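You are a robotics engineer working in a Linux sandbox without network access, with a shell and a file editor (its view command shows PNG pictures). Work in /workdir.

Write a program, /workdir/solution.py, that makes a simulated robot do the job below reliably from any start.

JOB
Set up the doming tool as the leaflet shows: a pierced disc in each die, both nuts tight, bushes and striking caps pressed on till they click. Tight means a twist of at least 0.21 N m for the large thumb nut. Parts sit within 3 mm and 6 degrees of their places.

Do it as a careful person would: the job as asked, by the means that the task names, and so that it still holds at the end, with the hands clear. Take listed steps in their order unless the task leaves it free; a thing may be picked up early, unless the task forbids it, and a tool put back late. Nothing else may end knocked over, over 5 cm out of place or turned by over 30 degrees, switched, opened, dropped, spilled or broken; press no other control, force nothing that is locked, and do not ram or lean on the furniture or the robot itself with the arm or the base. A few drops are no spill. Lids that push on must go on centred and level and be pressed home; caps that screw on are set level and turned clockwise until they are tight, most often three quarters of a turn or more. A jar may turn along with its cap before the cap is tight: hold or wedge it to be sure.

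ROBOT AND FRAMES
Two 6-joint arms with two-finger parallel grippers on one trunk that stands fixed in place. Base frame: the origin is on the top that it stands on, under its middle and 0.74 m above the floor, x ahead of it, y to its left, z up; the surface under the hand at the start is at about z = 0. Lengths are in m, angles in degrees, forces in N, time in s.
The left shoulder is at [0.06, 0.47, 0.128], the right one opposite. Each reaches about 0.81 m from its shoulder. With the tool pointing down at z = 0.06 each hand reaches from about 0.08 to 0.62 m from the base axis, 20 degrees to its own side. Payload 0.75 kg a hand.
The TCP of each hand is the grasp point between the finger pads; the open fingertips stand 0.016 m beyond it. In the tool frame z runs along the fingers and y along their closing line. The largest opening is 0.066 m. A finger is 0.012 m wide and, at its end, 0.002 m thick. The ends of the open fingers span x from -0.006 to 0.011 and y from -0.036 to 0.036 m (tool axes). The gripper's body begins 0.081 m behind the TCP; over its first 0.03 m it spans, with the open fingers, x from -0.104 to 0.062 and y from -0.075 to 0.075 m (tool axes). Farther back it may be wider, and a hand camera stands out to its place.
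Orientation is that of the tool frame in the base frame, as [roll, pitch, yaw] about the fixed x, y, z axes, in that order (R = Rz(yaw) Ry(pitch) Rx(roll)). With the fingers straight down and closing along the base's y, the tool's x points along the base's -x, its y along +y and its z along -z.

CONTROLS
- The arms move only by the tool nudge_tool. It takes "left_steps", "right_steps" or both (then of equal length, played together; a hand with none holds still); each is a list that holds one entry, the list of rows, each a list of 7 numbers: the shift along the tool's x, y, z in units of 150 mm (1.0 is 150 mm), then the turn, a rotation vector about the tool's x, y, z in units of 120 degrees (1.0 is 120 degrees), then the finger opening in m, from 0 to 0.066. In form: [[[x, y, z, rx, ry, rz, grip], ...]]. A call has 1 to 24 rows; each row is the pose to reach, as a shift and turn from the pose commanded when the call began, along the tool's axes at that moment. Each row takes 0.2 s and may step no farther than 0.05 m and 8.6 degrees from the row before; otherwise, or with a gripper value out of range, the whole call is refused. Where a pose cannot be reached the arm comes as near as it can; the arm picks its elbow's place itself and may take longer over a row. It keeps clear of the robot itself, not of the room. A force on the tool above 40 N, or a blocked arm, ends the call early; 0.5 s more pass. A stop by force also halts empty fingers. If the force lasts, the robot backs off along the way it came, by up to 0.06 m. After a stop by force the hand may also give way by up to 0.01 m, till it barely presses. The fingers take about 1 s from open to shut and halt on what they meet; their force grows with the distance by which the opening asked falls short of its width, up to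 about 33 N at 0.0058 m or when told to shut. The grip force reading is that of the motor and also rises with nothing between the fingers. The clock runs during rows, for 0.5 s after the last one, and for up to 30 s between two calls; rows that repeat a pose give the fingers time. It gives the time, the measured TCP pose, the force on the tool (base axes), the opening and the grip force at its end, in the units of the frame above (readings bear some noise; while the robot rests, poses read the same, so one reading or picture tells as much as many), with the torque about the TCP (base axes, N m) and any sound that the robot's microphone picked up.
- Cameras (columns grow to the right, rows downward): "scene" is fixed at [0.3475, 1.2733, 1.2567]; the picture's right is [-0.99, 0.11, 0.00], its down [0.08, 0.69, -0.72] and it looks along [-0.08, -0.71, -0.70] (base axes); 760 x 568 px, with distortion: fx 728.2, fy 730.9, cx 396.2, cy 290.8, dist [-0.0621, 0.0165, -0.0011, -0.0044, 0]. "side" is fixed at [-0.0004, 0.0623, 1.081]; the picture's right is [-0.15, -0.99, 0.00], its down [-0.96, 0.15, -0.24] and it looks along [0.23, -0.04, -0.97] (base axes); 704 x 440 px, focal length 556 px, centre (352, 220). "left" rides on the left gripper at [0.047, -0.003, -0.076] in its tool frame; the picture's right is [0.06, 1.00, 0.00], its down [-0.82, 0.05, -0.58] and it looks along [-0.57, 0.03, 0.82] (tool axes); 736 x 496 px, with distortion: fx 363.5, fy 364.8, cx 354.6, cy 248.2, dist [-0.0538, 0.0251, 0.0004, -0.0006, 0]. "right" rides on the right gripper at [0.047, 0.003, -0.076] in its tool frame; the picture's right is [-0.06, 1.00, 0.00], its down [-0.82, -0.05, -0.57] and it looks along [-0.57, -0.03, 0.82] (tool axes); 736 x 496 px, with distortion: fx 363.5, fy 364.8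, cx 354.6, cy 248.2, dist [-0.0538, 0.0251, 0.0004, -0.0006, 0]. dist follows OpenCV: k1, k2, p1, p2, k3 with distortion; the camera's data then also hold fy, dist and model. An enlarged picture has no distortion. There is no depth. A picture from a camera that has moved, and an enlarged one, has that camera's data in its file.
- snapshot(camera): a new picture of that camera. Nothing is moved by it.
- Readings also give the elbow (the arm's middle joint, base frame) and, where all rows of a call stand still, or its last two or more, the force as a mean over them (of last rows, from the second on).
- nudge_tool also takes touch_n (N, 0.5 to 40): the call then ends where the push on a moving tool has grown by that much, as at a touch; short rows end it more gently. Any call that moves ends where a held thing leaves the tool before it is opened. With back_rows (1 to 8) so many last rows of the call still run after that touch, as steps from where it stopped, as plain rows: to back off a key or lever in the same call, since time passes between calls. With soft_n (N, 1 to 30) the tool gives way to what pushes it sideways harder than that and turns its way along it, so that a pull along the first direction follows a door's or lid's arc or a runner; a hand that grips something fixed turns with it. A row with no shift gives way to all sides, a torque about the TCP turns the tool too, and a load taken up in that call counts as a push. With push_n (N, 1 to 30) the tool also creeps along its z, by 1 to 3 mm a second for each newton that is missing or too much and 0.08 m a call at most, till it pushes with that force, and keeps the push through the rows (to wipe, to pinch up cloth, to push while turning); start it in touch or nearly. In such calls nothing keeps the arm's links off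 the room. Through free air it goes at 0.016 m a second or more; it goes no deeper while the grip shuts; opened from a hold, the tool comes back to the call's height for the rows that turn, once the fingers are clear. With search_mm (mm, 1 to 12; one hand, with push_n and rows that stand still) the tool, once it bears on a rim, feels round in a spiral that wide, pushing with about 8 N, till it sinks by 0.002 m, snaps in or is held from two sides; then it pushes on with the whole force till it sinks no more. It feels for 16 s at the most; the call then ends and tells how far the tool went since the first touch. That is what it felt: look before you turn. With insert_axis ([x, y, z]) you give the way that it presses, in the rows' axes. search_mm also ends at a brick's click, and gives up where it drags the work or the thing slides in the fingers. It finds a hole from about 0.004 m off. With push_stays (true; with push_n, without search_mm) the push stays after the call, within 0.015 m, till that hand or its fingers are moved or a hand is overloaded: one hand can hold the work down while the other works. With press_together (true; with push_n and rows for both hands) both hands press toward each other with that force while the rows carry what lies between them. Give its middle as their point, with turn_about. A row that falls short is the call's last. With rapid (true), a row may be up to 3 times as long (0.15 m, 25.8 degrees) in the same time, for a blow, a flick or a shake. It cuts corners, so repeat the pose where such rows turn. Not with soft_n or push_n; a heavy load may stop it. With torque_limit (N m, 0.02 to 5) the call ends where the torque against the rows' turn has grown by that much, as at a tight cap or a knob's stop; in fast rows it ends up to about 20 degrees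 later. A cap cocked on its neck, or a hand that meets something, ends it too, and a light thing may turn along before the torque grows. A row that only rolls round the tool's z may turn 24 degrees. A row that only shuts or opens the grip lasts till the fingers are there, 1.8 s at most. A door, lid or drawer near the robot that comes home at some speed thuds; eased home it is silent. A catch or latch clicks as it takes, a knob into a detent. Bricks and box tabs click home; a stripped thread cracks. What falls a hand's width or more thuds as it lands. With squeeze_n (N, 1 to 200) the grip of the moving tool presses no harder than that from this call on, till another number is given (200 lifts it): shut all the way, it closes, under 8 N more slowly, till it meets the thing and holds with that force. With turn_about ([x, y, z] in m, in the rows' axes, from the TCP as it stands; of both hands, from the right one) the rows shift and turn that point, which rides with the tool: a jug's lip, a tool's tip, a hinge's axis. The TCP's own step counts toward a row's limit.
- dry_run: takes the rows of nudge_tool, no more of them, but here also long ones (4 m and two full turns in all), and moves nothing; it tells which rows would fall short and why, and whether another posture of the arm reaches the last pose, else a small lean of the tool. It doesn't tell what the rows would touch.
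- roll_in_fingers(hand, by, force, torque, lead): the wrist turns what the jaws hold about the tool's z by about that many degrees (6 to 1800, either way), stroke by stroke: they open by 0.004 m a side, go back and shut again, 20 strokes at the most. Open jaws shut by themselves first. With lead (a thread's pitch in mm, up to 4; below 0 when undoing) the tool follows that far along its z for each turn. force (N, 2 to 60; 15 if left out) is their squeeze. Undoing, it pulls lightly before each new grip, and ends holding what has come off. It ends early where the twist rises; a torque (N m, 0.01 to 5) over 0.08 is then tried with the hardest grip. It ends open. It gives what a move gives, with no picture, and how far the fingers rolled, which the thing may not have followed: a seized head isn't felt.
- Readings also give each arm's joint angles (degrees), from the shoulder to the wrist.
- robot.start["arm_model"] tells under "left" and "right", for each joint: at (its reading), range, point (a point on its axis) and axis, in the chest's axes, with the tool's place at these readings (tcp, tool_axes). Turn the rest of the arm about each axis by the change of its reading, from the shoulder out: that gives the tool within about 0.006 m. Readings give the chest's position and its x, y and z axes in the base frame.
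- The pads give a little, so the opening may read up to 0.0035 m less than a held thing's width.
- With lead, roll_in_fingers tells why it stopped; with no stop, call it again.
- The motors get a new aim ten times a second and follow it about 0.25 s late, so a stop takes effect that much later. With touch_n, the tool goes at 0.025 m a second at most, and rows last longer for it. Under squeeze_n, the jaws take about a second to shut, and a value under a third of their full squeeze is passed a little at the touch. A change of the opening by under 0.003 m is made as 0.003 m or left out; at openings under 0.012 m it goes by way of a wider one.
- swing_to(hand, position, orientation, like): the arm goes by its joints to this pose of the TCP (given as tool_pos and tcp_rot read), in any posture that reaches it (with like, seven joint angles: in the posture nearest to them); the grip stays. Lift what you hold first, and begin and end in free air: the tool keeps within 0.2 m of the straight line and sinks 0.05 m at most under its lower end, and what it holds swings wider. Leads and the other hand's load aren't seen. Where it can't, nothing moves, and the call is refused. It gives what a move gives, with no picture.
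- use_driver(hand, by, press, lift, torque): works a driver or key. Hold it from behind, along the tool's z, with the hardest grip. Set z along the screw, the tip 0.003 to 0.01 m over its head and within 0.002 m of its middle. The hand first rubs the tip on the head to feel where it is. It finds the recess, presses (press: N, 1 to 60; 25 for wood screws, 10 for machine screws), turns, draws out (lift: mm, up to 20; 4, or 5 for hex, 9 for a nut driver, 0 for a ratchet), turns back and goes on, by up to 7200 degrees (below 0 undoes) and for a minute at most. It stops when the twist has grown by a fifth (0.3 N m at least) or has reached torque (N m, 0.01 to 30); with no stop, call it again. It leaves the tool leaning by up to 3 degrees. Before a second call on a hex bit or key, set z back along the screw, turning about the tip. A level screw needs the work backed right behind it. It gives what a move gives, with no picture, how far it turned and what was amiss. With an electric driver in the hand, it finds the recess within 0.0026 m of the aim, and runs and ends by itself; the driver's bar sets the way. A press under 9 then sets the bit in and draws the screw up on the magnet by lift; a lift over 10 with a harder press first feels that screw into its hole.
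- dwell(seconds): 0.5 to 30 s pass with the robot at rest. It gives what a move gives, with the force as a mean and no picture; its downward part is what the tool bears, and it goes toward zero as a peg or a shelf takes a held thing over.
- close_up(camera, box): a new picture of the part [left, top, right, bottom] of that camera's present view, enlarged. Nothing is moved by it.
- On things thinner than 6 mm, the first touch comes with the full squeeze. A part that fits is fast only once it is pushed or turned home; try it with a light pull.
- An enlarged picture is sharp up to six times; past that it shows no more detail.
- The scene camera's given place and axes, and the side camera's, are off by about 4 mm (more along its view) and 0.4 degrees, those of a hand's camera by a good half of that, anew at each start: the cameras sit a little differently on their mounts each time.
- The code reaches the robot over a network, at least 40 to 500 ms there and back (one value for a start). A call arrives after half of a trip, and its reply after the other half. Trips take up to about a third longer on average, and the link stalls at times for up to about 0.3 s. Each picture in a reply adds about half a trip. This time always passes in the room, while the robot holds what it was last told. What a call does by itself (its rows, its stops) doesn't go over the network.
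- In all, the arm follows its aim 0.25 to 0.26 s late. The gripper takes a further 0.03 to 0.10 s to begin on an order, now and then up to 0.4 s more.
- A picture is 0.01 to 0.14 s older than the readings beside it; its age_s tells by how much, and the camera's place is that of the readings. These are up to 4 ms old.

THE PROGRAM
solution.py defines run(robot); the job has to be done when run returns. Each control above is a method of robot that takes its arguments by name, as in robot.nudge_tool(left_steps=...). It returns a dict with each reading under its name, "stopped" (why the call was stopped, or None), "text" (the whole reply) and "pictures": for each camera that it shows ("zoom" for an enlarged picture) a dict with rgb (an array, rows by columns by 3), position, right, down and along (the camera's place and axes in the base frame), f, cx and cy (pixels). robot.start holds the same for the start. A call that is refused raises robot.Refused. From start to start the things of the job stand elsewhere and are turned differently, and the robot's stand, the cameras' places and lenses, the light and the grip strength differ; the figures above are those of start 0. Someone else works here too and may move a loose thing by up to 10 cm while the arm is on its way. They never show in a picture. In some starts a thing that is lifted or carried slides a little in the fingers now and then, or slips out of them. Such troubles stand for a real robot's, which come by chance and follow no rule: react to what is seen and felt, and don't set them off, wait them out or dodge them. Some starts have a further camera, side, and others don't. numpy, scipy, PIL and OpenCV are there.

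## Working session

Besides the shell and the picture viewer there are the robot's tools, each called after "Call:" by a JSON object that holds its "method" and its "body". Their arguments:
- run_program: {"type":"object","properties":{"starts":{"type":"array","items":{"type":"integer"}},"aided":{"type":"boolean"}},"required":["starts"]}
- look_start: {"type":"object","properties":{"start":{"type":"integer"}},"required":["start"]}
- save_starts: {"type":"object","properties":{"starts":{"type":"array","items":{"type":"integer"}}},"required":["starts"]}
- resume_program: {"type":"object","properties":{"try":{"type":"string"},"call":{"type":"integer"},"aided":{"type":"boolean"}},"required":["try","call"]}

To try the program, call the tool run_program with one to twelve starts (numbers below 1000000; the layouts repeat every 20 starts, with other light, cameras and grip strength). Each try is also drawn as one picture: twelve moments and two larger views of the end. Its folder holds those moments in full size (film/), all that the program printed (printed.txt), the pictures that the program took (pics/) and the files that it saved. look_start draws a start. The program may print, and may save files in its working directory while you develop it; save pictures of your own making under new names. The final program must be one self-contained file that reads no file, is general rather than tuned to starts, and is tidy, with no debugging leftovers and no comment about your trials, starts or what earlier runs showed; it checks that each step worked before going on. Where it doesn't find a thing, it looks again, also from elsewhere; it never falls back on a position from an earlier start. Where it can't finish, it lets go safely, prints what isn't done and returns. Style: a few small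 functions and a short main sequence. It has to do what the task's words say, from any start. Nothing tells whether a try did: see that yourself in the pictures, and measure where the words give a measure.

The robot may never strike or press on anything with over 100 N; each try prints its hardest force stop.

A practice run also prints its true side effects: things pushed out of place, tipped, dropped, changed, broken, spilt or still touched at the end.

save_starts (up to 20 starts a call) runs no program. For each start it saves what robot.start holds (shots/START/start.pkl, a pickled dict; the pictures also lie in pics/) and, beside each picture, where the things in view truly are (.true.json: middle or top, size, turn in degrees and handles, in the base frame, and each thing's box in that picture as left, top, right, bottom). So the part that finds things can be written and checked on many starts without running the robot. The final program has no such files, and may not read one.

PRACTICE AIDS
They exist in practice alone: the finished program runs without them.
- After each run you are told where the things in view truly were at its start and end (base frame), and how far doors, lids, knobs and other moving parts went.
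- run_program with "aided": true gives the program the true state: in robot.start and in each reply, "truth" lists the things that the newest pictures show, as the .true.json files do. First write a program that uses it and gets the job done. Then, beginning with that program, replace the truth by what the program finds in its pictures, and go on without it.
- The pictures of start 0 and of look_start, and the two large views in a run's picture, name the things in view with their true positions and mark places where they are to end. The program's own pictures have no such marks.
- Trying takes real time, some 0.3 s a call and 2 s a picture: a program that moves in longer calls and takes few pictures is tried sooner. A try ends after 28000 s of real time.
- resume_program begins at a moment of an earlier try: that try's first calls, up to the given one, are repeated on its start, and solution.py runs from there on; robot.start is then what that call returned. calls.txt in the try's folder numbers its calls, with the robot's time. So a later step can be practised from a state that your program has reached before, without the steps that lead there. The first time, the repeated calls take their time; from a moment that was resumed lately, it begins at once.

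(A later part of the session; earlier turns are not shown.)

```bash
cd /workdir && cat src/60_* src/70_*
```

```text
# ---------------------------------------------------------------- finding parts

REVERSIBLE = "sleeve", "nut", "washer", "disc", "plate"
FLAT = "disc", "washer"
SURE = 1.15
LOOKALIKES = ("bolster", "die", "punch", "disc", "washer"), ("cap", "nut"), ("sleeve",), ("bush",)
GOOD_LOOK = {"die": 0.48, "punch": 0.48, "disc": 0.5, "washer": 0.55}


def with_axis(shape, axis, middle):
    """The pose of a turned part with this axis and middle."""
    tip = np.arccos(np.clip(axis[2], -1, 1)) * unit(np.cross(Z, axis) + 1e-9 * X)
    return pose(turn(tip), middle) @ pose(position=-shape.middle)


def colour_match(pictures, thing, others):
    """The share of the part's body that shows the part's colour in the pictures."""
    points, total, count = apply(thing.frame, thing.shape.flesh), 0, 3
    for picture in pictures:
        seen = points[picture.in_view(points, others)]
        pixels = picture.pixels(apply(inv(picture.camera), seen))
        total += likeness(picture, sample(picture.image, pixels), thing.kind).sum() if len(seen) else 0
        count += len(seen)
    return total / count


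def piercing(pictures, disc, others):
    """How thickly the pictures show edges on the face of a disc."""
    points, values = apply(disc.frame, box_of_shifts(12, 2)), [np.zeros(20)]
    for picture in pictures:
        seen = points[picture.in_view(points, others)]
        if len(seen):
            values.append(sample(picture.edge_tensor, picture.pixels(apply(inv(picture.camera), seen)))[:, ::2].sum(1))
    return np.concatenate(values).mean()


def colour_spots(pictures, kind, others, area):
    """Places where the pictures agree on a lump of this part's colour that no other thing explains, best first."""
    shape, step = SHAPES[kind], 0.004
    grid = table_grid(*area, np.arange(0.003, 0.02 + max(shape.height, shape.radius), 0.006), step)
    alike = [other for other in others if any(other.kind in family and kind in family for family in LOOKALIKES)]
    share, count = mosaic(pictures, grid.reshape(len(grid), -1, 3), kind, alike)
    share = (share * np.minimum(count / 2.5, 1)).reshape(grid.shape[:3])
    width = shape.radius / step
    lump = gaussian_filter(share, (0.6 * width, 0.6 * width, 0.6), mode="nearest")
    lump -= 0.8 * gaussian_filter(share, (1.6 * width, 1.6 * width, 0.6), mode="nearest")
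    peaks = (lump == maximum_filter(lump, (int(1.5 * width) | 1,) * 2 + (30,))) & (lump > 0.06)
    return grid[peaks][np.argsort(-lump[peaks])]


def best_pose(pictures, kind, frames, shifts, others, tries=1, doubt=None):
    """Of these poses, each shifted about, the one that fits the pictures best.

    The part's `score` is above 1 where edges and colour surely bear it out; `evidence` weighs it against rivals."""
    shape, scored, parts = SHAPES[kind], [], []
    doubt = spread(3, 2, 0.5 if kind in FLAT else 5) if doubt is None else doubt
    for frame in frames:
        scores = scan(pictures, shape, frame, shifts, others)
        scored.append((scores.max(), shifted(frame, shifts[scores.argmax()])))
    for _, frame in sorted(scored, key=lambda pair: -pair[0])[:tries]:
        for reaches in (4, 3), (2, 1.5):
            frame, sharp = fit(pictures, shape, frame, doubt, others, reaches)
        part = Thing(kind, frame)
        part.edges = (sharp + scan(pictures, shape, frame, ORIGIN[None], others)[0]) / 2 / GOOD_LOOK.get(kind, 0.6)
        part.score = part.edges * min(1, 0.3 + colour_match(pictures, part, others) / 0.6)
        if kind == "disc":
            part.score *= min(1, piercing(pictures, part, others) / 0.5)
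        part.evidence = (part.score - 0.6) * sum(len(p.outline(shape, frame, others)[0]) for p in pictures)
        parts.append(part)
    return best(parts)


def close_pose(pictures, kind, frames, shifts, others, doubt, tries=1):
    """The best pose of a part that is expected here and seen from near by. Glare may have spoilt its colour."""
    part = best_pose(pictures, kind, frames, shifts, others, tries, doubt)
    part.score = max(part.score, 0.75 * part.edges)
    if kind == "disc":
        match_lattice(pictures[0], part, others, doubt)
    return part


def fine_detail(image):
    return np.float32(image) - cv2.GaussianBlur(np.float32(image), (0, 0), 2)


def match_lattice(picture, disc, others, doubt):
    """Pin a disc down by its bars, as its thin rim is easily mistaken for an edge of the die."""
    spins, matches = turn(np.arange(0, 360, 4)[:, None] * DEG * Z), []
    drawings = [fine_detail(cv2.polylines(np.zeros((77, 77), np.uint8), np.int32(32 * (BARS @ spin[:2, :2].T + 19)),
                                          False, 255, 1, cv2.LINE_AA, 4)) for spin in spins]
    for side, lean in product(disc.either_way_up, (-5 * DEG, 0, 5 * DEG)):
        side = nudged(side, np.r_[ORIGIN, lean * picture.camera[:3, 0]])
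        pixels = picture.pixels(apply(inv(picture.camera) @ side, box_of_shifts(25, 0.5, [0.45]))).reshape(101, 101, 2)
        face = np.tanh(fine_detail(sample(picture.image, pixels)) / 0.05) * sample(picture.clear, pixels)[..., None]
        for spin, drawing in zip(spins, drawings):
            match = norm([cv2.matchTemplate(face[..., band], drawing, cv2.TM_CCORR_NORMED) for band in (0, 2)], axis=0)
            y, x = np.unravel_index(match.argmax(), match.shape)
            matches.append((match.max() * (1 - abs(lean)), side @ pose(spin, np.array([x - 12, y - 12, 0]) * MM / 2)))
    score, frame = max(matches, key=lambda pair: pair[0])
    frame, _ = fit([picture], LATTICE, frame, np.c_[doubt, np.r_[ORIGIN, 2 * DEG * frame[:3, 2]]], others, (2, 2, 2, 1.5))
    disc.score, disc.frame = score / 0.25, in_line(disc, frame[:3, 2], apply(frame, disc.shape.middle))


def best(parts):
    return max(parts, key=lambda part: part.evidence)


def tipped(shape, axis, middle, tilts):
    """Poses about this middle with the axis tipped to all sides by these angles, some 20 degrees apart."""
    base = with_axis(shape, axis, middle)[:3, :3]
    return [with_axis(shape, base @ turn(around * Z) @ turn(tilt * DEG * Y) @ Z, middle) for tilt in tilts
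            for around in np.linspace(0, 2 * np.pi, round(1 + 18 * np.sin(tilt * DEG)), endpoint=False)]


def polish(pictures, part, others):
    """The part's pose, after trying whether it truly leans otherwise or lies the other way round."""
    for _ in range(3):
        axis, shifts = part.frame[:3, 2], box_of_shifts(4, 2, (-2.5, 0, 2.5, 5))
        rivals = [best_pose(pictures, part.kind, tipped(part.shape, axis, part.middle, (12, 24)), shifts, others, 3)]
        if part.kind not in REVERSIBLE:
            flipped = tipped(part.shape, -axis, part.middle, (0,))
            rivals.append(best_pose(pictures, part.kind, flipped, box_of_shifts(10, 2), others))
        if best(rivals).evidence < part.evidence * (1.25 if part.kind in FLAT else 1.05):
            break
        part = best(rivals)
    return part


def floors(spot, kind, others):
    """The heights at which a part near this spot may stand."""
    tops = {0.0}
    for thing in others:
        if thing.shape.block is not None or thing.kind == kind + " stand":
            top = thing.frame[2, 3] + thing.solid[0][3] * 2
            if distance(np.r_[spot[:2], top], thing.solid[:1]) < 0.02:
                tops.add(round(top, 3))
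    return sorted(tops)


def find_parts(pictures, kind, wanted, others, area):
    """Parts of this kind that are not among the others, best first."""
    shape, parts = SHAPES[kind], []
    spots = colour_spots(pictures, kind, others, area)[:wanted + 5]
    views = [sorted(pictures, key=lambda picture: -picture.nearness(spot))[:4] for spot in spots]
    for spot, near in zip(spots, views):
        frames = [pose(position=[*spot[:2], z]) for z in floors(spot, kind, others)]
        parts.append(best_pose(near, kind, frames, box_of_shifts(12, 2), others))
        if parts[-1].score > 0.9:
            parts[-1] = polish(near, parts[-1], others)
    for index, (spot, near) in enumerate(zip(spots, views)):
        sure = apart([part for part in parts if part.score > SURE])
        if len(sure) < wanted and not any(distance(spot, part.solid) < 5 * MM for part in sure):
            frames = tipped(shape, Z, spot, (22, 45, 68, 90, 115, 150, 180)[:4 if kind in REVERSIBLE else 7])
            frames = [shifted(frame, (0.003 - Thing(kind, frame).lowest) * Z) for frame in frames]
            lying = best_pose(near, kind, frames, box_of_shifts(12, 3, (-3, 1, 5)), others, 5)
            parts[index] = best([parts[index], polish(near, lying, others) if lying.score > 0.65 else lying])
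    return apart([part for part in parts if part.score > 0.85])


def find_plate(pictures, y_range):
    """The guide plate, on its rails, on the table or aslant between them; none if it isn't there."""
    plates = []
    for height, doubt in (0.021, spread(4, 2, 1, 3)), (0.008, spread(5, 8, 6, 3)):
        plate = find_slab(pictures, "plate", y_range, np.arange(0, 180, 4) * DEG, height)
        for reaches in (12, 8), (8, 5), (3, 2):
            plate.frame, plate.score = fit(pictures, plate.shape, plate.frame, doubt, reaches=reaches)
        plates += [plate] * int(plate.score > 0.4)
    return apart(plates)


def apart(parts):
    """These parts, best first, without those that overlap a better one."""
    kept = []
    for part in sorted(parts, key=lambda part: -part.score):
        if all(distance(apply(part.frame, part.shape.flesh), other.solid).min() > 0 for other in kept):
            kept.append(part)
    return kept


def in_line(part, line, middle):
    """The part's pose, moved to this middle and tipped a little so that its axis runs along this line."""
    axis = part.frame[:3, 2]
    return pose(turn(np.cross(axis, np.sign(axis @ line) * line)), middle) @ shifted(part.frame, -part.middle)


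def levelled(part):
    """The part's pose, set quite upright if it is nearly so: then it stands on something flat."""
    return in_line(part, Z, part.middle) if tilt(part.frame) < 4 * DEG else part.frame
# ---------------------------------------------------------------- the bench

# Places from which a hand looks at a strip of the table: x, y from the strip's middle, z, heading and pitch.
VIEWS = [(0.20, 0, 0.23, 0, -10), (0.31, 0.11, 0.23, -90, -8), (0.38, 0, 0.24, -165, -10),
         (0.29, -0.14, 0.21, -88, -5), (0.21, -0.17, 0.21, 5, -10), (0.32, -0.13, 0.22, 75, -8)]
FIXTURES = {
    "left board": [("disc stand", 5, 0), ("disc stand", 5, 75), ("washer stand", -60, -30), ("washer stand", -60, 85),
                   ("sleeve peg", 5, -78), ("sleeve peg", -55, -78), ("nut peg", -102, -50), ("nut peg", -102, 45)],
    "right board": [("holder", 88, 0), ("holder", 88, 85)],
}
PARTS = {"plate": 1, "sleeve": 2, "bush": 2, "cap": 2, "nut": 2, "die": 2, "punch": 2, "disc": 2, "washer": 2}


class Bench:
    """The arms and all that is known of the things before them."""

    def __init__(self, robot):
        self.arms = [Arm(robot, "left"), Arm(robot, "right")]
        self.fixed, self.loose, self.assembly = [], [], []
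        self.held = self.grasp = None

    def things(self, *leave_out):
        return [thing for thing in self.assembly + self.fixed + self.loose if thing not in leave_out]

    def missing(self, kind):
        return PARTS[kind] - sum(thing.kind == kind for thing in self.things() + [self.held] * bool(self.held))

    def hand_is_full(self):
        width = GRIPS[self.held.kind][0] * MM if self.held else np.inf
        return self.arm.opening > 0.7 * width and "left the tool" not in self.arm.stopped

    def place(self, x, height):
        """The pose of a seat, given in mm on the bolster."""
        return self.assembly[0].frame @ pose(position=np.array([x, 0, height]) * MM)

    @property
    def far_edge(self):
        return self.fixed[0].frame[0, 3] + 0.125

    @property
    def surroundings(self):
        """Bodies to keep out of: the leaflet, what stands behind it, and the robot's own column."""
        slope = pose(turn(29 * DEG * Y), [self.far_edge + 0.01, 0, 0]) @ pose(position=0.5 * X)
        return [(slope, 0.5, 1, 0.5, 0), (pose(position=[self.far_edge + 0.575, 0, 0]), 0.5, 1, 1, 0),
                (pose(position=[0, -0.03, 0]), 0.01, 0.08, 1, 0.05)]

    def obstacles(self, place, *leave_out):
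        """The bodies that a hand at this place could meet."""
        near = [thing for thing in self.things(*leave_out) if norm(thing.middle - place) < 0.18 + thing.shape.extent]
        return [body for thing in near for body in thing.solid] + self.surroundings

    def use(self, arm):
        """Give the room over the table to this arm, and park the other."""
        if arm is not self.arm:
            self.park()
            self.arm = arm

    def park(self):
        self.travel(pose(hand_axes(0), [0.28, 0.56 * self.arm.sign, 0.22]))

    def travel(self, goal):
        """Carry the hand, and what it holds, over all that stands on the way to this pose."""
        arm, start = self.arm, self.arm.tool
        way = np.linspace(start[:2, 3], goal[:2, 3], 12)
        tops = [apply(body[0], body[3] * Z)[2] + (body[4] if abs(body[0][2, 2]) < 0.9 else 0)
                for thing in self.things() for body in thing.solid
                if norm(way - body[0][:2, 3], axis=1).min() < 0.15 + body[1]]
        points = hand_points(arm.opening)[0]
        if self.held:
            points = np.vstack([points, apply(inv(self.grasp), self.held.shape.edges[0])])
        ends = [shifted(end, max(0, max(tops + [0.04]) + 0.02 - apply(end, points)[:, 2].min()) * Z)
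                for end in (start, goal)]
        inward = [shifted(end, min(0, self.far_edge - 0.08 - end[0, 3]) * X) if self.fixed else end for end in ends]
        arm.move(*[within_reach(arm, stop) for stop in (ends[0], *inward, ends[1])])
        arm.move(goal, step=0.015)

    def look_round(self, middle):
        """Pictures from all sides of the strip of the table about this y."""
        arm, pictures = self.arm, []
        for x, y, z, heading, pitch in VIEWS:
            view = pose(hand_axes(heading * DEG * arm.sign, pitch * DEG), [x, middle + y * arm.sign, z])
            (arm.move if pictures else self.travel)(within_reach(arm, view))
            pictures.append(arm.look())
        return pictures

    def survey(self):
        """Look at both boards and the bolster, calibrate the arms on them, and find the parts."""
        found, pictures = {}, []
        for arm in self.arms[::-1]:
            self.use(arm)
            arm.move(pose(hand_axes(0), [0.3, 0.275 * arm.sign - 0.045, 0.27]))
            own = [arm.look()]
            learn_table_colour(arm, own)
            board = find_slab(own, arm.side + " board", np.sort(arm.sign * np.array([0.1, 0.46])), [0])
            own += self.look_round(board.frame[1, 3])
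            found[arm] = calibrate_arm(arm, own)
            pictures += own
        (left, bolster), (right, _) = landmarks = [found[arm] for arm in self.arms]
        join_arms(self.arms, landmarks, pictures)
        calibrate_joints(pictures, [left, right, bolster], (4, 3, 2))
        self.assembly = [bolster]
        self.fixed = [left, right] + [Thing(kind, board.frame @ pose(position=np.array([x, y, 9]) * MM))
                                      for board in (left, right) for kind, x, y in FIXTURES[board.kind]]
        self.search(pictures)

    def look_again(self, y):
        """New pictures of the strip of the table about this y, with the assembly found in them anew."""
        if not self.held:
            self.use(self.arms[int(y < (self.fixed[0].frame[1, 3] + self.fixed[1].frame[1, 3]) / 2)])
            self.arm.grip = WIDE_OPEN
        pictures = self.look_round(y)
        if abs(self.assembly[0].frame[1, 3] - y) < 0.15 and not self.see_assembly(pictures):
            plated = any(thing.kind == "plate" for thing in self.assembly)
            slab = find_slab(pictures, "plate" if plated else "bolster", (y - 0.2, y + 0.2),
                             np.arange(0, 180, 3) * DEG, 0.06 * plated).frame
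            half_turn = pose(turn(np.pi * Z * (slab[:3, 0] @ self.assembly[0].frame[:3, 0] < 0)), -0.06 * plated * Z)
            self.see_assembly(pictures, slab @ half_turn)
        return pictures

    def see_assembly(self, pictures, guess=None, behind=()):
        """Move the known assembly to where the pictures show it, behind these things. False if they don't."""
        group, frame = Group([thing for thing in self.assembly if thing.kind != "disc"]), self.assembly[0].frame
        others = self.loose + [self.held] * bool(self.held) + list(behind)
        seen, shifts = frame if guess is None else guess, box_of_shifts(6, 1)
        seen = shifted(seen, shifts[scan(pictures, group, seen, shifts, others).argmax()])
        if guess is not None:
            seen, _ = fit(pictures, group, seen, spread(5, 0.3, 0.02, 3), others, (10, 6, 4))
        for reaches in (4, 3), (2, 1.5):
            seen, share = fit(pictures, group, seen, spread(1, 0.3, 0.02, 0.2), others, reaches)
        note("assembly", self.arm, self.assembly[0], seen, share)
        if share > 0.42:
            for thing in self.assembly:
                thing.frame = seen @ inv(frame) @ thing.frame
        return share > 0.42

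    def forget_moved(self, pictures):
        """Forget the loose parts that these pictures should show and don't."""
        for part in list(self.loose):
            near = [picture for picture in pictures if picture.nearness(part.middle) > 2.5]
            seen = best_pose(near, part.kind, [part.frame], box_of_shifts(4, 2), self.things(part))
            if len(near) > 1 and seen.score < 0.6:
                self.loose.remove(part)

    def search(self, pictures):
        """Add the missing parts that the pictures show."""
        left, right = self.fixed[:2]
        area = (0.07, self.far_edge + 0.025), (right.frame[1, 3] - 0.28, left.frame[1, 3] + 0.26)
        for kind in filter(self.missing, PARTS):
            if kind == "plate":
                found = find_plate(pictures, area[1])
            else:
                found = find_parts(pictures, kind, self.missing(kind), self.things(), area)
            taken = self.surroundings + [body for part in self.loose for body in part.solid]
            self.loose += [part for part in found if distance(part.middle, taken) > 3 * MM][:self.missing(kind)]
        note("found", self.arm, None)


def within_reach(arm, tool):
    """This pose, drawn toward the shoulder or pushed from it as far as the arm needs."""
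    inward = unit((arm.shoulder - tool[:3, 3]) * [1, 1, 0])
    options = [shifted(tool, step * inward) for step in sorted(np.arange(-20, 61) * 0.004, key=abs)]
    return next((option for option in options if arm.margin(option) > -2 * DEG), tool)
```

```bash
cd /workdir && cat src/75_* src/80_*
```

```text
# ---------------------------------------------------------------- choosing grasps

# Width, height of the grip above the part's foot, and how far the fingertips reach past it, in mm.
GRIPS = {"die": (55.8, 19, 9), "disc": (40.9, 0.5, 2.5), "sleeve": (23.4, 27, 8), "plate": (57.7, 5, 7),
         "washer": (23.4, 2, 4), "nut": (29.4, 9, 5), "bush": (52.8, 16.5, 4), "punch": (36.1, 48, 8),
         "cap": (38, 8.5, 5)}
FINGER_LEVELS = [(16, -1.1, 8.8), (10, -3, 11), (2, -6, 13.5), (-8, -10, 16), (-20, -15, 18), (-32, -20, 20),
                 (-45, -25, 23), (-58, -31, 32)]
DETOUR = 2.5
STANDOFF = pose(position=-0.045 * Z)
Leg = namedtuple("Leg", "cost arm part frame tool goal", defaults=(np.inf, None, None, None, None, None))


def hand_points(opening):
    """Points on the hand in the tool's frame, and the room that each of them needs."""
    finger = np.array([(x, y, z) for z, low, high in FINGER_LEVELS for x in np.linspace(low, high, 3)
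                       for y in (0, min(26, 2.4 + 0.42 * (16 - z)))])
    boxes = [((-25, 0, 25), np.linspace(-77, 77, 7), (-81, -110)), ((43, 62), (-10, 10), (-81, -102)),
             ((-110, -85, -60), (-30, 0, 30), (-100, -145)), ((-30, 30), (-30, 30), (-140, -170, -200))]
    body = [np.stack(np.meshgrid(*box), -1).reshape(-1, 3) for box in boxes]
    points = np.vstack([*both_fingers(finger, opening), *body]) * MM
    return points, np.interp(points[:, 2], [-0.08, 0.016], [0.008, 0])


def open_for(kind):
    return min(WIDE_OPEN, (GRIPS[kind][0] + 14) * MM)


def lies_flat(bench, part):
    """Whether a thin part lies on something so broad that the fingertips can't reach under its rim."""
    below = part.middle + round_edge(0, part.shape.radius + MM, -part.shape.height / 2 - 2 * MM, (0, 0))[0]
    covered = np.minimum(distance(below, bench.obstacles(part.middle, part)), below[:, 2]) < MM
    return part.kind in FLAT + ("plate",) and covered.mean() > 0.7


def grasps(bench, part, frame):
    """Poses of the tool in the part's frame, for each pitch that may serve as the part lies."""
    _, height, depth = GRIPS[part.kind]
    lean = np.arccos(np.clip(frame[2, 2], -1, 1)) / DEG
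    pitches = [pitch for pitch in range(-140, 141, 10) if abs(abs(pitch) - lean) <= (40 if lean < 20 else 56)]
    pad = np.array([4, 0, 16 - (height - 1.5 if lies_flat(bench, part) else depth)]) * MM
    return [pose(hand_axes(0, pitch * DEG), height * MM * Z) @ pose(position=-pad) for pitch in pitches]


def best_stance(bench, arm, part, frame, grasp, rise):
    """The cost and the tool's pose of the best way to hold the part at this pose, with `rise` of room above it."""
    spins = np.arange(0, 360, 180 if part.kind == "plate" else 15) * DEG
    options = []
    for tool in (frame @ pose(spin) @ grasp for spin in turn(spins[:, None] * Z)):
        if tool[2, 2] < -np.cos(58 * DEG) and abs(tool[2, 1]) < 0.45 and arm.margin(tool) > 0:
            stops = tool, tool @ STANDOFF, shifted(tool, rise * Z)
            margin = min(map(arm.margin, stops))
            cost = ((tilt(tool) / (30 * DEG)) ** 2 + 8 * tool[2, 1] ** 2 + 1.5 * max(0, 1 - margin / (18 * DEG)) ** 2
                    + 0.3 * (arm.inverse(tool)[5] / np.pi) ** 2)
            options += [(cost, stops)] * int(margin > 0)
    points, room = hand_points(open_for(part.kind))
    bodies, chosen = bench.obstacles(frame[:3, 3], part), (np.inf, None)
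    for cost, stops in sorted(options, key=lambda option: option[0]):
        if cost < chosen[0]:
            cloud = np.array([apply(stop, points) for stop in stops])
            gap = np.minimum(distance(cloud, bodies), cloud[..., 2] + MM) - room
            cost += 2 * np.clip(1 - gap[:, room > MM].min() / (8 * MM), 0, 1) ** 2 + 4 * max(0, -gap.min() / MM)
            if cost < chosen[0] and gap.min() > -3 * MM:
                chosen = cost, stops[0]
    return chosen


def ways_to_pick(bench, part):
    ways, frames = [], [part.frame]
    if part.kind in REVERSIBLE:
        frames = [frame for frame in part.either_way_up if frame[2, 2] > -0.6]
    for arm, frame in product(bench.arms, frames):
        for grasp in grasps(bench, part, frame):
            cost, tool = best_stance(bench, arm, part, frame, grasp, 0.03)
            ways += [Leg(cost, arm, part, frame, tool)] * (tool is not None)
    return sorted(ways, key=lambda way: way.cost)


def best_leg(bench, ways, goal, rise):
    """Of these ways to pick a part, the best one for setting it down at the goal."""
    chosen = Leg()
    for way in ways:
        if way.cost < chosen.cost:
            cost = way.cost + best_stance(bench, way.arm, way.part, goal, inv(way.frame) @ way.tool, rise)[0]
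            chosen = way._replace(cost=cost, goal=goal) if cost < chosen.cost else chosen
    return chosen


def resting_places(bench, part, lying):
    """Poses in which the part can be left on clear table, those first that both arms reach best."""
    spots = table_grid((0.12, bench.far_edge - 0.04), (-0.4, 0.4), 0.006, 0.02).reshape(-1, 3)
    room = distance(spots, [body for thing in bench.things(part) for body in thing.solid] + bench.surroundings)
    room -= part.shape.extent
    cost = np.max([norm(spots - arm.shoulder, axis=1) for arm in bench.arms], 0) - 2 * np.minimum(room, 0.035)
    chosen, frames = [], []
    for spot in spots[room > 0.005][np.argsort(cost[room > 0.005])] * [1, 1, 0]:
        if len(chosen) < 5 and all(norm(spot - other) > 0.04 for other in chosen):
            chosen.append(spot)
            frames += [pose(position=spot)] * (part.kind != "punch")
            frames += [with_axis(part.shape, unit((arm.shoulder - spot) * [1, 1, 0]), spot + part.shape.radius * Z)
                       for arm in bench.arms if lying]
    return frames


def plan(bench, part, seat, rise):
    """The next leg of the part's way to its seat: straight there, or to a place where it can be gripped anew."""
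    ways, frame = ways_to_pick(bench, part), part.frame
    chosen = best_leg(bench, ways, seat, rise)
    for goal in resting_places(bench, part, frame[2, 2] < 0.7 and part.kind not in FLAT):
        if ways and chosen.cost > DETOUR + ways[0].cost:
            leg = best_leg(bench, ways, goal, 0.03)
            if leg.cost + DETOUR < chosen.cost:
                part.frame = goal
                onward = min(best_leg(bench, ways_to_pick(bench, part), seat, rise).cost, 30 - 10 * goal[2, 2])
                part.frame = frame
                chosen = min(chosen, leg._replace(cost=leg.cost + DETOUR + onward), key=lambda each: each.cost)
    return chosen
# ---------------------------------------------------------------- handling

SQUEEZE = {"disc": 4, "washer": 10}
WEIGHT = {"die": 4, "punch": 4, "plate": 1.5}
PAD = np.array([4, 0, 10]) * MM
# For each try at a seat: how far aside to aim, in mm along and across the fingers' line, and the force to give up at.
TRIES = [(0, 0, 6.5), (0, 0, 6.5), (1.3, 0, 8), (-1.3, 0, 8), (0, 1.3, 8), (0, -1.3, 8), (2.5, 0, 10), (-2.5, 0, 10),
         (0, 0, 14)]


def follow(bench, picture, part):
    """Correct the pose of a part that ought to be at or near its known place."""
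    seen = close_pose([picture], part.kind, [part.frame], box_of_shifts(7, 1), bench.things(part), spread(2, 1, 1.5, 2))
    note("check", bench.arm, part, seen.frame, seen.score)
    if seen.score < 0.75:
        raise Setback("it isn't where it should be")
    part.frame = levelled(seen)


def pick(bench, leg):
    """Grip the part as planned, after a close look, and lift it."""
    arm, part, grasp = leg.arm, leg.part, inv(leg.frame) @ leg.tool
    bench.use(arm)
    arm.grip, part.frame = open_for(part.kind), leg.frame
    bench.travel(leg.tool @ STANDOFF)
    bench.loose.remove(part)
    follow(bench, arm.look(), part)
    tool = part.frame @ grasp
    arm.move(tool @ pose(position=-0.02 * Z), shifted(tool, 0.007 * Z), step=0.012)
    arm.settle(tool[:3, 3], tolerance=1.2 * MM)
    if norm((arm.tool - tool)[:3, 3]) > 5 * MM:
        raise Setback("something is in the fingers' way")
    if lies_flat(bench, part):
        arm.bear_down(3)
    grasp = inv(part.frame) @ arm.tool
    arm.set_grip(0, SQUEEZE.get(part.kind, 200))
    note("grip", arm, part)
    if abs(arm.opening / MM - GRIPS[part.kind][0] + 1.5) > 3.5:
        raise Setback("the fingers missed it")
    bench.held, bench.grasp = part, shifted(grasp, grasp[:3, 1] * (grasp[:3, 1] @ -grasp[:3, 3]))
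    arm.load = WEIGHT.get(part.kind, 0)
    arm.move(shifted(arm.tool, 0.03 * Z), step=0.01)


def see_in_hand(bench, picture):
    """Correct the known grasp from the picture, allowing for a part that has slid or swung in the fingers."""
    part, tool = bench.held, bench.arm.tool
    if not bench.hand_is_full():
        raise Setback("it has slipped out")
    rivals = []
    for swings, slides, doubt in (([0], [0], (1, 0.3, 0.4, 0.3, 0.8, 0.3)),
                                  (range(-24, 25, 4), range(-4, 11), (1.5, 0.5, 1.5, 1, 3, 1))):
        frames = [tool @ pose(turn(swing * DEG * Y), PAD) @ shifted(inv(bench.grasp), -PAD) for swing in swings]
        shifts = np.array([(x, 0, z) for x in range(-6, 7) for z in slides]) * MM @ tool[:3, :3].T
        doubt = np.kron(np.eye(2), tool[:3, :3]) * doubt * np.repeat([MM, DEG], 3)
        rivals.append(close_pose([picture], part.kind, frames, shifts, (), doubt, 3))
    seen = rivals[int(rivals[1].score > 1.15 * rivals[0].score + 0.05)]
    note("hand", bench.arm, part, seen.frame, rivals)
    part.frame, bench.grasp = seen.frame, inv(seen.frame) @ tool


def raised(bench, goal):
    """The goal of the held part, raised as far as the fingertips need to clear what is under them."""
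    tips = apply(goal @ bench.grasp, np.vstack(both_fingers(FINGER_EDGE[1:3], bench.arm.opening)) * MM)
    points = tips + np.arange(-0.5, 10, 0.5)[:, None, None] * MM * Z
    gaps = np.minimum(distance(points, [body for thing in bench.assembly for body in thing.solid]), points[..., 2])
    return shifted(goal, (gaps.min(1) < 0).sum() * 0.5 * MM * Z * (goal[2, 2] > 0.9))


def stance(bench, goal, rise):
    """The best pose of the tool for holding its part at the goal."""
    _, tool = best_stance(bench, bench.arm, bench.held, goal, bench.grasp, rise)
    if tool is None:
        raise Setback("it can't be set down as it is held")
    return tool


def aligned(bench, goal, tool):
    """The tool's pose that holds its part at the goal, turned as nearly like this pose as may be."""
    across = goal[:3, :3].T @ tool[:3, 1]
    spin = np.arctan2(across[1], across[0]) - np.arctan2(bench.grasp[1, 1], bench.grasp[0, 1])
    if bench.held.kind == "plate":
        spin = np.pi * round(spin / np.pi)
    return goal @ pose(turn(spin * Z)) @ bench.grasp


def line_up(bench, find_goal, entry):
    """Hold the part just over its goal, and correct by sight till two looks agree. Returns the goal."""
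    arm, tool = bench.arm, stance(bench, raised(bench, find_goal(None)), entry + 0.01)
    bench.travel(shifted(tool, (entry + 0.016) * Z))
    for looks in range(5):
        picture, before = arm.look(), tool
        see_in_hand(bench, picture)
        goal = raised(bench, find_goal(picture))
        tool = aligned(bench, goal, tool)
        change = norm((tool - before)[:3, 3]) + 0.04 * norm((tool - before)[:3, 2])
        if looks and change < 2 * MM:
            break
        if change > 8 * MM:
            tool = stance(bench, goal, entry + 0.01)
            bench.travel(shifted(tool, (entry + 0.016) * Z))
        else:
            arm.move(shifted(tool, (entry + 0.008) * Z), step=0.006)
    return goal


def lower(bench, place, entry, force=6.5):
    """Let the held part down, gently where it enters. Returns how far above its place it comes to a stop."""
    arm, foot = bench.arm, inv(bench.grasp)[:3, 3]
    arm.settle(place + (entry + 0.003) * Z, foot)
    height, stalls = (apply(arm.tool, foot) - place)[2], 0
    while height > (2 if stalls else 0.5) * MM and not (stalls > 2 or stalls and arm.force[2] + arm.load > force):
        note("lower", arm, None, place, foot)
        step = (4 + 3 * stalls) * MM if height > entry - 4 * MM or stalls else 14 * MM
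        arm.creep(place + max(height - step, -(1 + 3 * stalls) * MM) * Z, foot, free=False)
        before, height = height, (apply(arm.tool, foot) - place)[2]
        stalls = stalls + 1 if before - height < MM else 0
    note("lowered", arm, None, place, foot)
    return height


def release(bench):
    """Take the load off the hand, open it and draw it back."""
    arm, tool = bench.arm, bench.arm.tool
    bench.held, arm.load = None, 0
    arm.move(tool, free=False)
    arm.set_grip(arm.opening + 0.012)
    arm.move(within_reach(arm, tool @ STANDOFF), step=0.015)


def set_down(bench, goal):
    """Leave the held part on the table at this pose, and see where it comes to rest."""
    part = bench.held
    lower(bench, line_up(bench, lambda picture: goal, 0)[:3, 3], 0)
    release(bench)
    part.frame = goal
    follow(bench, bench.arm.look(), part)
    bench.loose.append(part)


def insert(bench, step, x):
    """Bring the held part down into its seat, with a new look and a slightly other aim if it stays on the rim."""
    def find_goal(picture):
        if picture and not bench.see_assembly([picture]):
            bench.look_again(bench.assembly[0].frame[1, 3])
        return bench.place(x, step.release)

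    entry = (step.entry - step.release) * MM
    for along, across, force in TRIES:
        place, line = line_up(bench, find_goal, entry)[:3, 3], bench.arm.tool[:3, 1]
        if lower(bench, place + (along * np.cross(line, Z) + across * line) * MM, entry, force) < 3.5 * MM:
            return
    raise Setback("it doesn't go in")


def check_seat(bench, pictures, step, x):
    """Add a part to the assembly if these close pictures show it in its seat."""
    bench.see_assembly(pictures, behind=[Thing(step.kind, bench.place(x, step.seat))])
    frames = [bench.place(x, step.seat - share * step.travel) for share in np.linspace(0, 1, 1 + int(step.travel))]
    seen = close_pose(pictures, step.kind, frames, box_of_shifts(3, 1), bench.things(), spread(1, 1, 1.5, 1))
    frame = min(frames, key=lambda frame: norm((seen.frame - frame)[:3, 3]))
    off = (seen.frame - frame)[:3, 3]
    note("seat", bench.arm, Thing(step.kind, frames[0]), seen.frame, seen.score)
    if seen.score > 0.75 and norm(off[:2]) < 1.8 * MM and abs(off[2]) < 2.5 * MM and tilt(seen.frame) < 5 * DEG:
        bench.assembly.append(Thing(step.kind, frame))
        return bench.assembly[-1]


def find_askew(bench, pictures, step, x):
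    """A part that these close pictures show caught at or over its seat, if any."""
    seat, middle = bench.place(x, step.seat), pose(position=SHAPES[step.kind].middle)
    frames = [nudged(seat @ middle, np.r_[ORIGIN, lean * DEG / MM]) @ inv(middle) for lean in box_of_shifts(24, 12)]
    shifts = box_of_shifts(9, 3, np.arange(0, step.entry - step.seat + 3, 3))
    seen = close_pose(pictures, step.kind, frames, shifts, bench.things(), spread(3, 3, 5, 2), 5)
    note("seat", bench.arm, Thing(step.kind, seat), seen.frame, seen.score)
    return seen if seen.score > 0.85 else None
```

```bash
cd /workdir && cat src/85_* src/90_* dev/common.py build.py lg.sh rp.py
```

```text
# ---------------------------------------------------------------- fastening

STROKE = 140 * DEG
NUT_GRIP = np.array([1.2, 0, 20]) * MM
PRESS_TIPS = np.array([6, 0, 16.6]) * MM
PRESS_SPANS = {"bush": 0.044, "cap": 0.012}
DIE_TOP = 47.5


def hover_upright(bench, point, wrist, opening):
    """Bring the hand that best reaches this point over it, fingers straight down, with this wrist angle."""
    def over(arm):
        return pose(hand_axes(arm.inverse(pose(hand_axes(0), point))[0] - wrist), point)

    bench.use(max(bench.arms, key=lambda arm: min(arm.margin(over(arm)), 15 * DEG) + 3 * DEG * (arm is bench.arm)))
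    bench.arm.grip = opening
    bench.travel(over(bench.arm))
    return bench.arm


def see_nut(bench, nut):
    seen = close_pose([bench.arm.look()], "nut", [nut.frame], box_of_shifts(3, 1, np.arange(-3, 2)), bench.things(nut),
                      spread(1, 2, 0.5))
    note("check", bench.arm, nut, seen.frame, seen.score)
    if seen.score < 0.65:
        raise Setback("it isn't on its post")
    nut.frame = pose(nut.frame[:3, :3], seen.frame[:3, 3])


def screw_down(arm, nut, lean_on):
    """One clockwise stroke. Returns the twist that the nut then resists; the fingers end open."""
    arm.settle(nut.frame[:3, 3], NUT_GRIP)
    arm.set_grip(0)
    arm.bear_down(lean_on)
    arm.roll(STROKE - arm.aim[5], 12 * DEG, torque_limit=0.2)
    twists = [0]
    if arm.stopped:
        for _ in range(3):
            arm.roll(3 * DEG)
            twists.append(-arm.tool[:3, 2] @ arm.torque)
    else:
        arm.bear_down(-lean_on)
    note("stroke", arm, nut, None, twists)
    arm.set_grip(open_for("nut"))
    return np.mean(twists[-2:])


def tighten(bench, nut, home):
    """Turn the nut down its post, stroke by stroke, till it sits on the washer and resists a full twist."""
    arm, twist = hover_upright(bench, nut.frame[:3, 3] + 0.04 * Z, -STROKE, open_for("nut")), 0
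    for _ in range(14):
        see_nut(bench, nut)
        gap = nut.frame[2, 3] - home[2, 3]
        if twist > 0.38 and gap < 2 * MM:
            return
        twist = screw_down(arm, nut, 3 * (gap > 5 * MM))
        arm.move(aligned_upright(arm.tool, nut.frame[:3, 3] + 0.032 * Z), step=0.012)
        arm.roll(-STROKE - arm.aim[5])
    raise Setback("it doesn't get tight")


def aligned_upright(tool, point):
    return pose(hand_axes(np.arctan2(tool[1, 0], tool[0, 0]) + np.pi), point)


def touch(arm, place):
    """Set the fingertips down lightly on this place."""
    arm.move(shifted(arm.tool, place + 0.01 * Z - apply(arm.tool, PRESS_TIPS)), step=0.012)
    arm.settle(place + 0.004 * Z, PRESS_TIPS)
    arm.creep(place - 0.002 * Z, PRESS_TIPS, free=False)


def centre_disc(bench, x):
    """Slide a disc that lies on the die's rim into the recess, by closing the fingertips on it from two sides."""
    for wrist in 0, 90 * DEG:
        arm = hover_upright(bench, bench.place(x, DIE_TOP + 40)[:3, 3], wrist, 0.054)
        bench.see_assembly([arm.look()])
        touch(arm, bench.place(x, DIE_TOP)[:3, 3])
        arm.bear_down(2)
        arm.set_grip(0.0415, 4)
        arm.set_grip(0.054)
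        arm.move(shifted(arm.tool, 0.04 * Z), step=0.015)


def press(bench, part, home):
    """Press the part home with the fingertips till it clicks, or till it is home under the hardest press."""
    top = (part.shape.height - 0.0005) * Z
    arm = hover_upright(bench, part.frame[:3, 3] + top + 0.04 * Z, 0, PRESS_SPANS[part.kind])
    follow(bench, arm.look(), part)
    touch(arm, part.frame[:3, 3] + top)
    for _ in range(9):
        note("press", arm, None, part.frame[:3, 3] + top, PRESS_TIPS)
        if clicked(bench) or norm(arm.force) > 32:
            break
        arm.bear_down(4)
    gap = apply(arm.tool, PRESS_TIPS)[2] - home[2, 3] - top[2]
    pressed_hard = arm.force[2] > 28 and gap < 1.2 * MM
    arm.move(shifted(arm.tool, 0.04 * Z), step=0.015)
    if not clicked(bench) and not pressed_hard:
        raise Setback("it hasn't clicked")


def clicked(bench):
    return any(word in arm.heard for arm in bench.arms for word in ("snap", "click"))
# ---------------------------------------------------------------- the job

# In the leaflet's order. In mm on the bolster: the seats' x; the height of the part's foot where it enters, where it
# is let go and where it then sits; and how much farther fastening takes it.
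Step = namedtuple("Step", "kind xs entry release seat travel fasten", defaults=(0, None))
STEPS = [Step("die", (36, -36), 23.5, 17.5, 17.5),
         Step("disc", (36, -36), 49.7, 49.7, 45.8),
         Step("sleeve", (98, -98), 91, 17.5, 17.5),
         Step("plate", (0,), 91, 59.7, 59.7),
         Step("washer", (98, -98), 91, 73, 69.7),
         Step("nut", (98, -98), 91, 80.7, 80.7, 7, tighten),
         Step("bush", (36, -36), 69.7, 61.3, 61.3, 1, press),
         Step("punch", (36, -36), 82, 46.4, 46.4),
         Step("cap", (36, -36), 116.1, 109.2, 109.2, 1.2, press)]


def find_one(bench, kind):
    """The loose parts of this kind, after searching the table strip by strip if none is known."""
    left, right = (board.frame[1, 3] for board in bench.fixed[:2])
    for share in 0.5, 0, 1, 0.25, 0.75, -0.25, 1.25, None:
        parts = [part for part in bench.loose if part.kind == kind]
        if parts or share is None:
            return parts
        bench.search(bench.look_again(left + share * (right - left)))


def carry(bench, step, x):
    """Take a part one leg toward its seat. Returns the part once it sits there."""
    seat, rise = bench.place(x, step.release), (step.entry - step.release + 12) * MM
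    legs = [plan(bench, part, seat, rise) for part in find_one(bench, step.kind)]
    leg = min(legs, key=lambda each: each.cost, default=Leg())
    note("leg", leg.arm, leg, seat)
    if not leg.arm:
        bench.loose = [part for part in bench.loose if part.kind != step.kind]
        raise Setback("no part was found that the fingers can take")
    pick(bench, leg)
    if leg.goal is not seat:
        return set_down(bench, leg.goal)
    for arm in bench.arms:
        arm.heard = ""
    insert(bench, step, x)
    release(bench)
    part = check_seat(bench, [bench.arm.look()], step, x) or inspect_seat(bench, step, x)
    if not part:
        raise Setback("it doesn't sit in its seat")
    return part


def inspect_seat(bench, step, x):
    """Look at a seat closely from two sides. Returns the part if it sits there; notes one that is caught askew."""
    over = bench.place(x, step.entry + 30)[:3, 3] + SHAPES[step.kind].height * Z
    for _ in range(3):
        pictures = [hover_upright(bench, over, wrist * DEG, WIDE_OPEN).look() for wrist in (-60, 60)]
        part = check_seat(bench, pictures, step, x)
        askew = not part and find_askew(bench, pictures, step, x)
        if not (askew and askew.kind == "disc" and askew.lowest < (DIE_TOP + 3) * MM):
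            break
        centre_disc(bench, x)
    bench.loose += [askew] if askew else []
    return part


def free_hand(bench):
    """Leave on the table what the hand still holds, upright if it can be; or else just open the hand."""
    arm, part, options = bench.arm, bench.held, []
    if bench.hand_is_full():
        for place in resting_places(bench, part, part.kind not in FLAT):
            as_held = pose(hand_axes(arm.inverse(place)[0]), place[:3, 3]) @ inv(bench.grasp)
            for goal in place, shifted(as_held, (0.002 - Thing(part.kind, as_held).lowest) * Z):
                cost = best_stance(bench, arm, part, raised(bench, goal), bench.grasp, 0.03)[0] - 5 * goal[2, 2]
                options.append((cost + 8 * (np.sin(2 * tilt(goal)) > 0.02), goal))
        set_down(bench, min(options, key=lambda pair: pair[0])[1])
    else:
        release(bench)


def recover(bench, step, x):
    """Take stock about the place where the hand met trouble. Returns the part if it sits in its seat after all."""
    y = bench.arm.tool[1, 3]
    free_hand(bench)
    pictures = bench.look_again(y)
    bench.forget_moved(pictures)
    bench.search(pictures)
    return bench.missing(step.kind) and inspect_seat(bench, step, x)


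def install(bench, step, x):
    """Seat and fasten one part, taking stock and trying anew after each setback."""
    part, trouble = None, None
    for _ in range(12):
        try:
            part = recover(bench, step, x) if trouble else None
            trouble, part = None, part or carry(bench, step, x)
            if part and step.fasten:
                step.fasten(bench, part, bench.place(x, step.seat - step.travel))
                part.frame = bench.place(x, step.seat - step.travel)
            if part:
                return
        except Setback as setback:
            print(f"{step.kind}: {setback}")
            bench.assembly = [thing for thing in bench.assembly if thing is not part]
            trouble = setback
    raise Setback(f"gave up on a {step.kind}")


def withdraw(bench):
    """Let go of what the hand holds and take it clear of the work."""
    for action in free_hand, release:
        with suppress(Setback):
            if bench.held:
                action(bench)
    with suppress(Setback):
        bench.park()


def run(robot):
    bench = Bench(robot)
    to_do = [(step, x) for step in STEPS for x in step.xs]
    try:
        bench.survey()
        while to_do:
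            install(bench, *to_do[0])
            to_do.pop(0)
    except (Setback, robot.Refused) as reason:
        print(f"Stopped: {reason}. Not done:", ", ".join(step.kind for step, _ in to_do))
    withdraw(bench)
import pickle, time, os, json, sys, traceback
np.set_printoptions(precision=1, suppress=True, linewidth=200)
_log=open('log.txt','w',buffering=1); _print=print
_moves=open('moves.txt','w',buffering=1)
def print(*a,_raw=0,**k): _print(*a,**k) if _raw else _print(*a,file=_log,**k)
class Spy:
    def __init__(s, robot, n=0): s.r=robot; s.n=n; s.start=robot.start; s.Refused=robot.Refused; s.last=None; s.t=0
    def __getattr__(s, k):
        f=getattr(s.r,k)
        def g(**kw):
            s.n+=1; r=f(**kw); s.last=r; s.t=r.get('t',s.t)
            if r.get('stopped') and 'torque grew' not in r['stopped']:
                d=DEV['bench'].arm.side; print('   STOP',s.n,k,r['stopped'][:70],r[d+'_tool_pos'],r[d+'_ft_force'],r[d+'_joint angles'])
                s.n+=1; cv2.imwrite('o%04d_stop.jpg'%s.n,s.r.snapshot(camera='scene')['pictures']['scene']['rgb'][...,::-1])
            if k=='nudge_tool' and DEV['bench']:
                d=DEV['bench'].arm.side; print(s.n,len(kw[d+'_steps'][0]),r[d+'_tool_pos'],r[d+'_tcp_rot'],r[d+'_ft_force'],r[d+'_joint angles'],r[d+'_opening'],file=_moves,_raw=1)
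            if r.get('heard'): print('   HEARD',s.n,r['heard'])
            if k=='snapshot': DEV['rgb']=r['pictures'][kw['camera']]['rgb']; DEV['truth']=r.get('truth')
            return r
        return g
DEV=dict(pic=None,k=0,bench=None,spy=None,truth=None,all=[])
_look=Arm.look
def look(self):
    p=DEV['pic']=_look(self); DEV['drawn']=None; p.rgb=DEV['rgb']; p.n=DEV['spy'].n; dump(DEV['bench'],'s%04d.pkl'%p.n); DEV['all']=DEV['all'][-13:]+[p]; return p
Arm.look=look
def overlay(things, tag, p=None):
    if p is not None and p is not DEV['pic']: DEV['pic']=p; DEV['drawn']=None
    p=DEV['pic']
    if DEV['drawn'] is None:
        DEV['drawn']=(255*(p.rgb/255.)**.7).astype(np.uint8); DEV['drawn']=cv2.resize(DEV['drawn'],None,fx=2,fy=2,interpolation=cv2.INTER_CUBIC); DEV['name']='o%04d_%s.jpg'%(p.n,tag)
    o=DEV['drawn']
    for t,others,col in things:
        P,_=p.outline(t.shape,t.frame,others)
        if len(P):
            for u,v in (p.pixels(apply(inv(p.camera)@t.frame,P))+.5)*2-.5: cv2.circle(o,(int(u*16),int(v*16)),16,col,-1,cv2.LINE_AA,4)
    cv2.imwrite(DEV['name'],o[...,::-1],[1,80])
def f1(v): return '['+' '.join('%.1f'%x for x in v)+']'
def diff(a,b): return '%s%s'%(f1((b[:3,3]-a[:3,3])/MM),f1(turn_vector(b[:3,:3]@a[:3,:3].T)/DEG))
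def note(what, arm, part, frame=None, score=None):
    b=DEV['bench']; head='%4d %4.0fs %s %s %s'%(DEV['spy'].n,DEV['spy'].t,arm.side[0] if arm else '-',getattr(part,'kind',''),what)
    if what in('seat','check'):
        print(head,diff(part.frame,frame),'%.2f'%score); overlay([(Thing(part.kind,frame),b.things(part),(0,255,0))],what+part.kind)
    elif what=='hand':
        g=inv(arm.tool)@frame; g0=inv(b.grasp); print(head,diff(g0,g),'%.2f %.2f'%tuple(r.score for r in score),'SLID' if frame is score[1].frame else ''); overlay([(Thing(part.kind,frame),[],(0,255,0))],what+part.kind)
    elif what=='assembly':
        print(head,diff(part.frame,frame),'%.2f'%score); T=[Thing(t.kind,frame@inv(part.frame)@t.frame) for t in b.assembly]
        overlay([(t,[u for u in T if u is not t]+b.loose+[b.held]*bool(b.held),(255,0,255)) for t in T],what)
    elif what=='grip': print(head,'open %.1f'%(arm.opening/MM),f1((arm.tool[:3,3]-part.frame[:3,3])/MM))
    elif what in('lower','press','lowered'):
        DEV['low']=DEV.get('low','')+' %s%.0f'%(f1((apply(arm.tool,score)-frame)/MM),arm.force[2])
        if what!='lower': print(head,DEV.pop('low'),'%.1f'%(arm.opening/MM))
    elif what=='stroke': print(head,f1((arm.tool[:3,3]-part.frame[:3,3])/MM),round(arm.joints[5]/DEG),f1(np.array(score[1:])*100))
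    elif what=='leg':
        if arm: print(head,part.part.kind,f1(part.part.middle/MM),'lean %.0f'%(np.arccos(np.clip(part.frame[2,2],-1,1))/DEG),'tool %.0f pitch %.0f cost %.1f'%(tilt(part.tool)/DEG,tilt(inv(part.frame)@part.tool)/DEG,part.cost),'' if part.goal is frame else 'STAGE '+f1(part.goal[:3,3]/MM)+f1(part.goal[:3,2]))
    elif what=='found':
        print(head,' '.join('%s%s%s%.2f'%(t.kind[:3],(t.middle/MM).round().astype(int).tolist(),'T%.0f:'%(np.arccos(np.clip(t.frame[2,2],-1,1))/DEG) if t.frame[2,2]<.997 else '',getattr(t,'score',0)) for t in b.loose).replace(', ',','),'MISSING %s'%list(filter(b.missing,PARTS)) if list(filter(b.missing,PARTS)) else '')
        for p in DEV['all'][-(14 if DEV['spy'].n<45 else 6):]: overlay([(t,[],(0,255,0)) for t in b.loose],'found',p)
def save(b,tag):
    dump(b,'ck%04d.pkl'%DEV['spy'].n); print('== checkpoint',DEV['spy'].n,tag,time.strftime('%X'))
def dump(b,name):
    st=dict(held=b.held and (b.held.kind,b.held.frame),grasp=b.grasp,truth=DEV['truth'],arms=[{k:v for k,v in a.__dict__.items() if k!='robot'} for a in b.arms],active=b.arms.index(b.arm),done=DEV['done'],**{k:[(t.kind,t.frame) for t in getattr(b,k)] for k in('fixed','loose','assembly')})
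    pickle.dump(st,open(name,'wb'))
def begin(robot):
    cfg=json.load(open('/workdir/dev/resume.json')) if robot.start.get('t',0)>0 else None
    spy=DEV['spy']=Spy(robot,cfg['call'] if cfg else 0); DEV['done']=0
    if not cfg:
        b=DEV['bench']=Bench(spy); b.survey(); save(b,'survey'); return b
    st=pickle.load(open('/workdir/runs/%s/ck%04d.pkl'%(cfg['try'],cfg['call']),'rb')); b=DEV['bench']=Bench.__new__(Bench); b.arms=[]; b.held=b.grasp=None; DEV['done']=st['done']
    for d in st['arms']: a=Arm.__new__(Arm); a.__dict__=d; a.robot=spy; b.arms.append(a)
    b.arm=b.arms[st['active']]
    for k in('fixed','loose','assembly'): setattr(b,k,[Thing(*t) for t in st[k]])
    return b
def run(robot):
    b=begin(robot); todo=[(step,x) for step in STEPS for x in step.xs]
    lim=json.load(open('/workdir/dev/resume.json')).get('upto',99)
    try:
        while DEV['done']<min(len(todo),lim):
            install(b,*todo[DEV['done']]); DEV['done']+=1; save(b,todo[DEV['done']-1][0].kind)
        print('DONE')
    except (Setback,robot.Refused) as e: print('GAVE UP',e)
    withdraw(b)
import sys,glob
parts=[open(f).read().rstrip('\n') for f in sorted(glob.glob('/workdir/src/*.py'))]
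text='\n\n\n'.join(parts)+'\n'
open('/workdir/core.py','w').write(text)
for h in sys.argv[1:]:
    if h!='final': text+='\n\n'+open('/workdir/dev/common.py').read()+'\n'+open(f'/workdir/dev/{h}.py').read()
if sys.argv[1:]: open('/workdir/solution.py','w').write(text)
#!/bin/bash
# lg.sh RUN : short logs
for d in /workdir/runs/$1_*; do echo "--- $(basename $d) $(tail -n 2 $d/printed.txt 2>/dev/null | cut -c1-200 | tr '\n' ' ')"; grep -v -E " (check|hand|assembly|grip|stroke|lowered|press|leg|seat) |checkpoint|HEARD" $d/log.txt | sed -E 's/found .*MISSING/found MISSING/; s/found [a-z]{3}\[.*/found/' | cut -c1-${2:-170}; echo "snaps $(grep -c snap $d/log.txt) lowerings $(grep -c lowered $d/log.txt) stagings $(grep -c STAGE $d/log.txt) slid $(grep -c SLID $d/log.txt)"; done
from core import *
import pickle,glob,json,re,os
from devlib import crop,tiles,dots,draw,KIND
def bench_of(st):
    b=Bench.__new__(Bench); b.arms=[]; b.held=b.grasp=None
    for d in st['arms']: a=Arm.__new__(Arm); a.__dict__=dict(d); b.arms.append(a)
    b.arm=b.arms[st['active']]
    for k in('fixed','loose','assembly'): setattr(b,k,[Thing(*t) for t in st[k]])
    if st.get('held'): b.held,b.grasp=Thing(*st['held']),st['grasp']
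    return b
def snaps(run):
    calls=[int(l.split()[0]) for l in open(f'/workdir/runs/{run}/calls.txt') if 'snapshot' in l]
    F=[f for f in sorted(glob.glob(f'/workdir/runs/{run}/pics/*.png'),key=lambda f:int(os.path.basename(f).split('_')[0])) if not os.path.basename(f).startswith('000_')]
    return dict(zip(calls[len(calls)-len(F):],F))
def picture(run,n,b,opening=None):
    f=snaps(run)[n]; d=json.load(open(f[:-3]+'json')); d['rgb']=cv2.imread(f)[...,::-1].copy()
    a=b.arms['right' in os.path.basename(f)]
    if opening: a.opening=opening
    p=Picture(a,d); p.rgb=d['rgb']; a.joints=p.joints; b.arm=a; return p
def ck(run,n):
    f=[f for f in sorted(glob.glob(f'/workdir/runs/{run}/ck*.pkl')) if int(f[-8:-4])<=n][-1]
    return bench_of(pickle.load(open(f,'rb')))
def rectify(p,frame,half=0.026,size=380,z=0.0009):
    g=np.stack(np.meshgrid(np.linspace(-half,half,size),np.linspace(half,-half,size),[z]),-1)[:,:,0]
    uv=p.pixels(apply(inv(p.camera)@frame,g)).astype(np.float32)
    return cv2.remap(p.rgb,uv,None,cv2.INTER_CUBIC)
```

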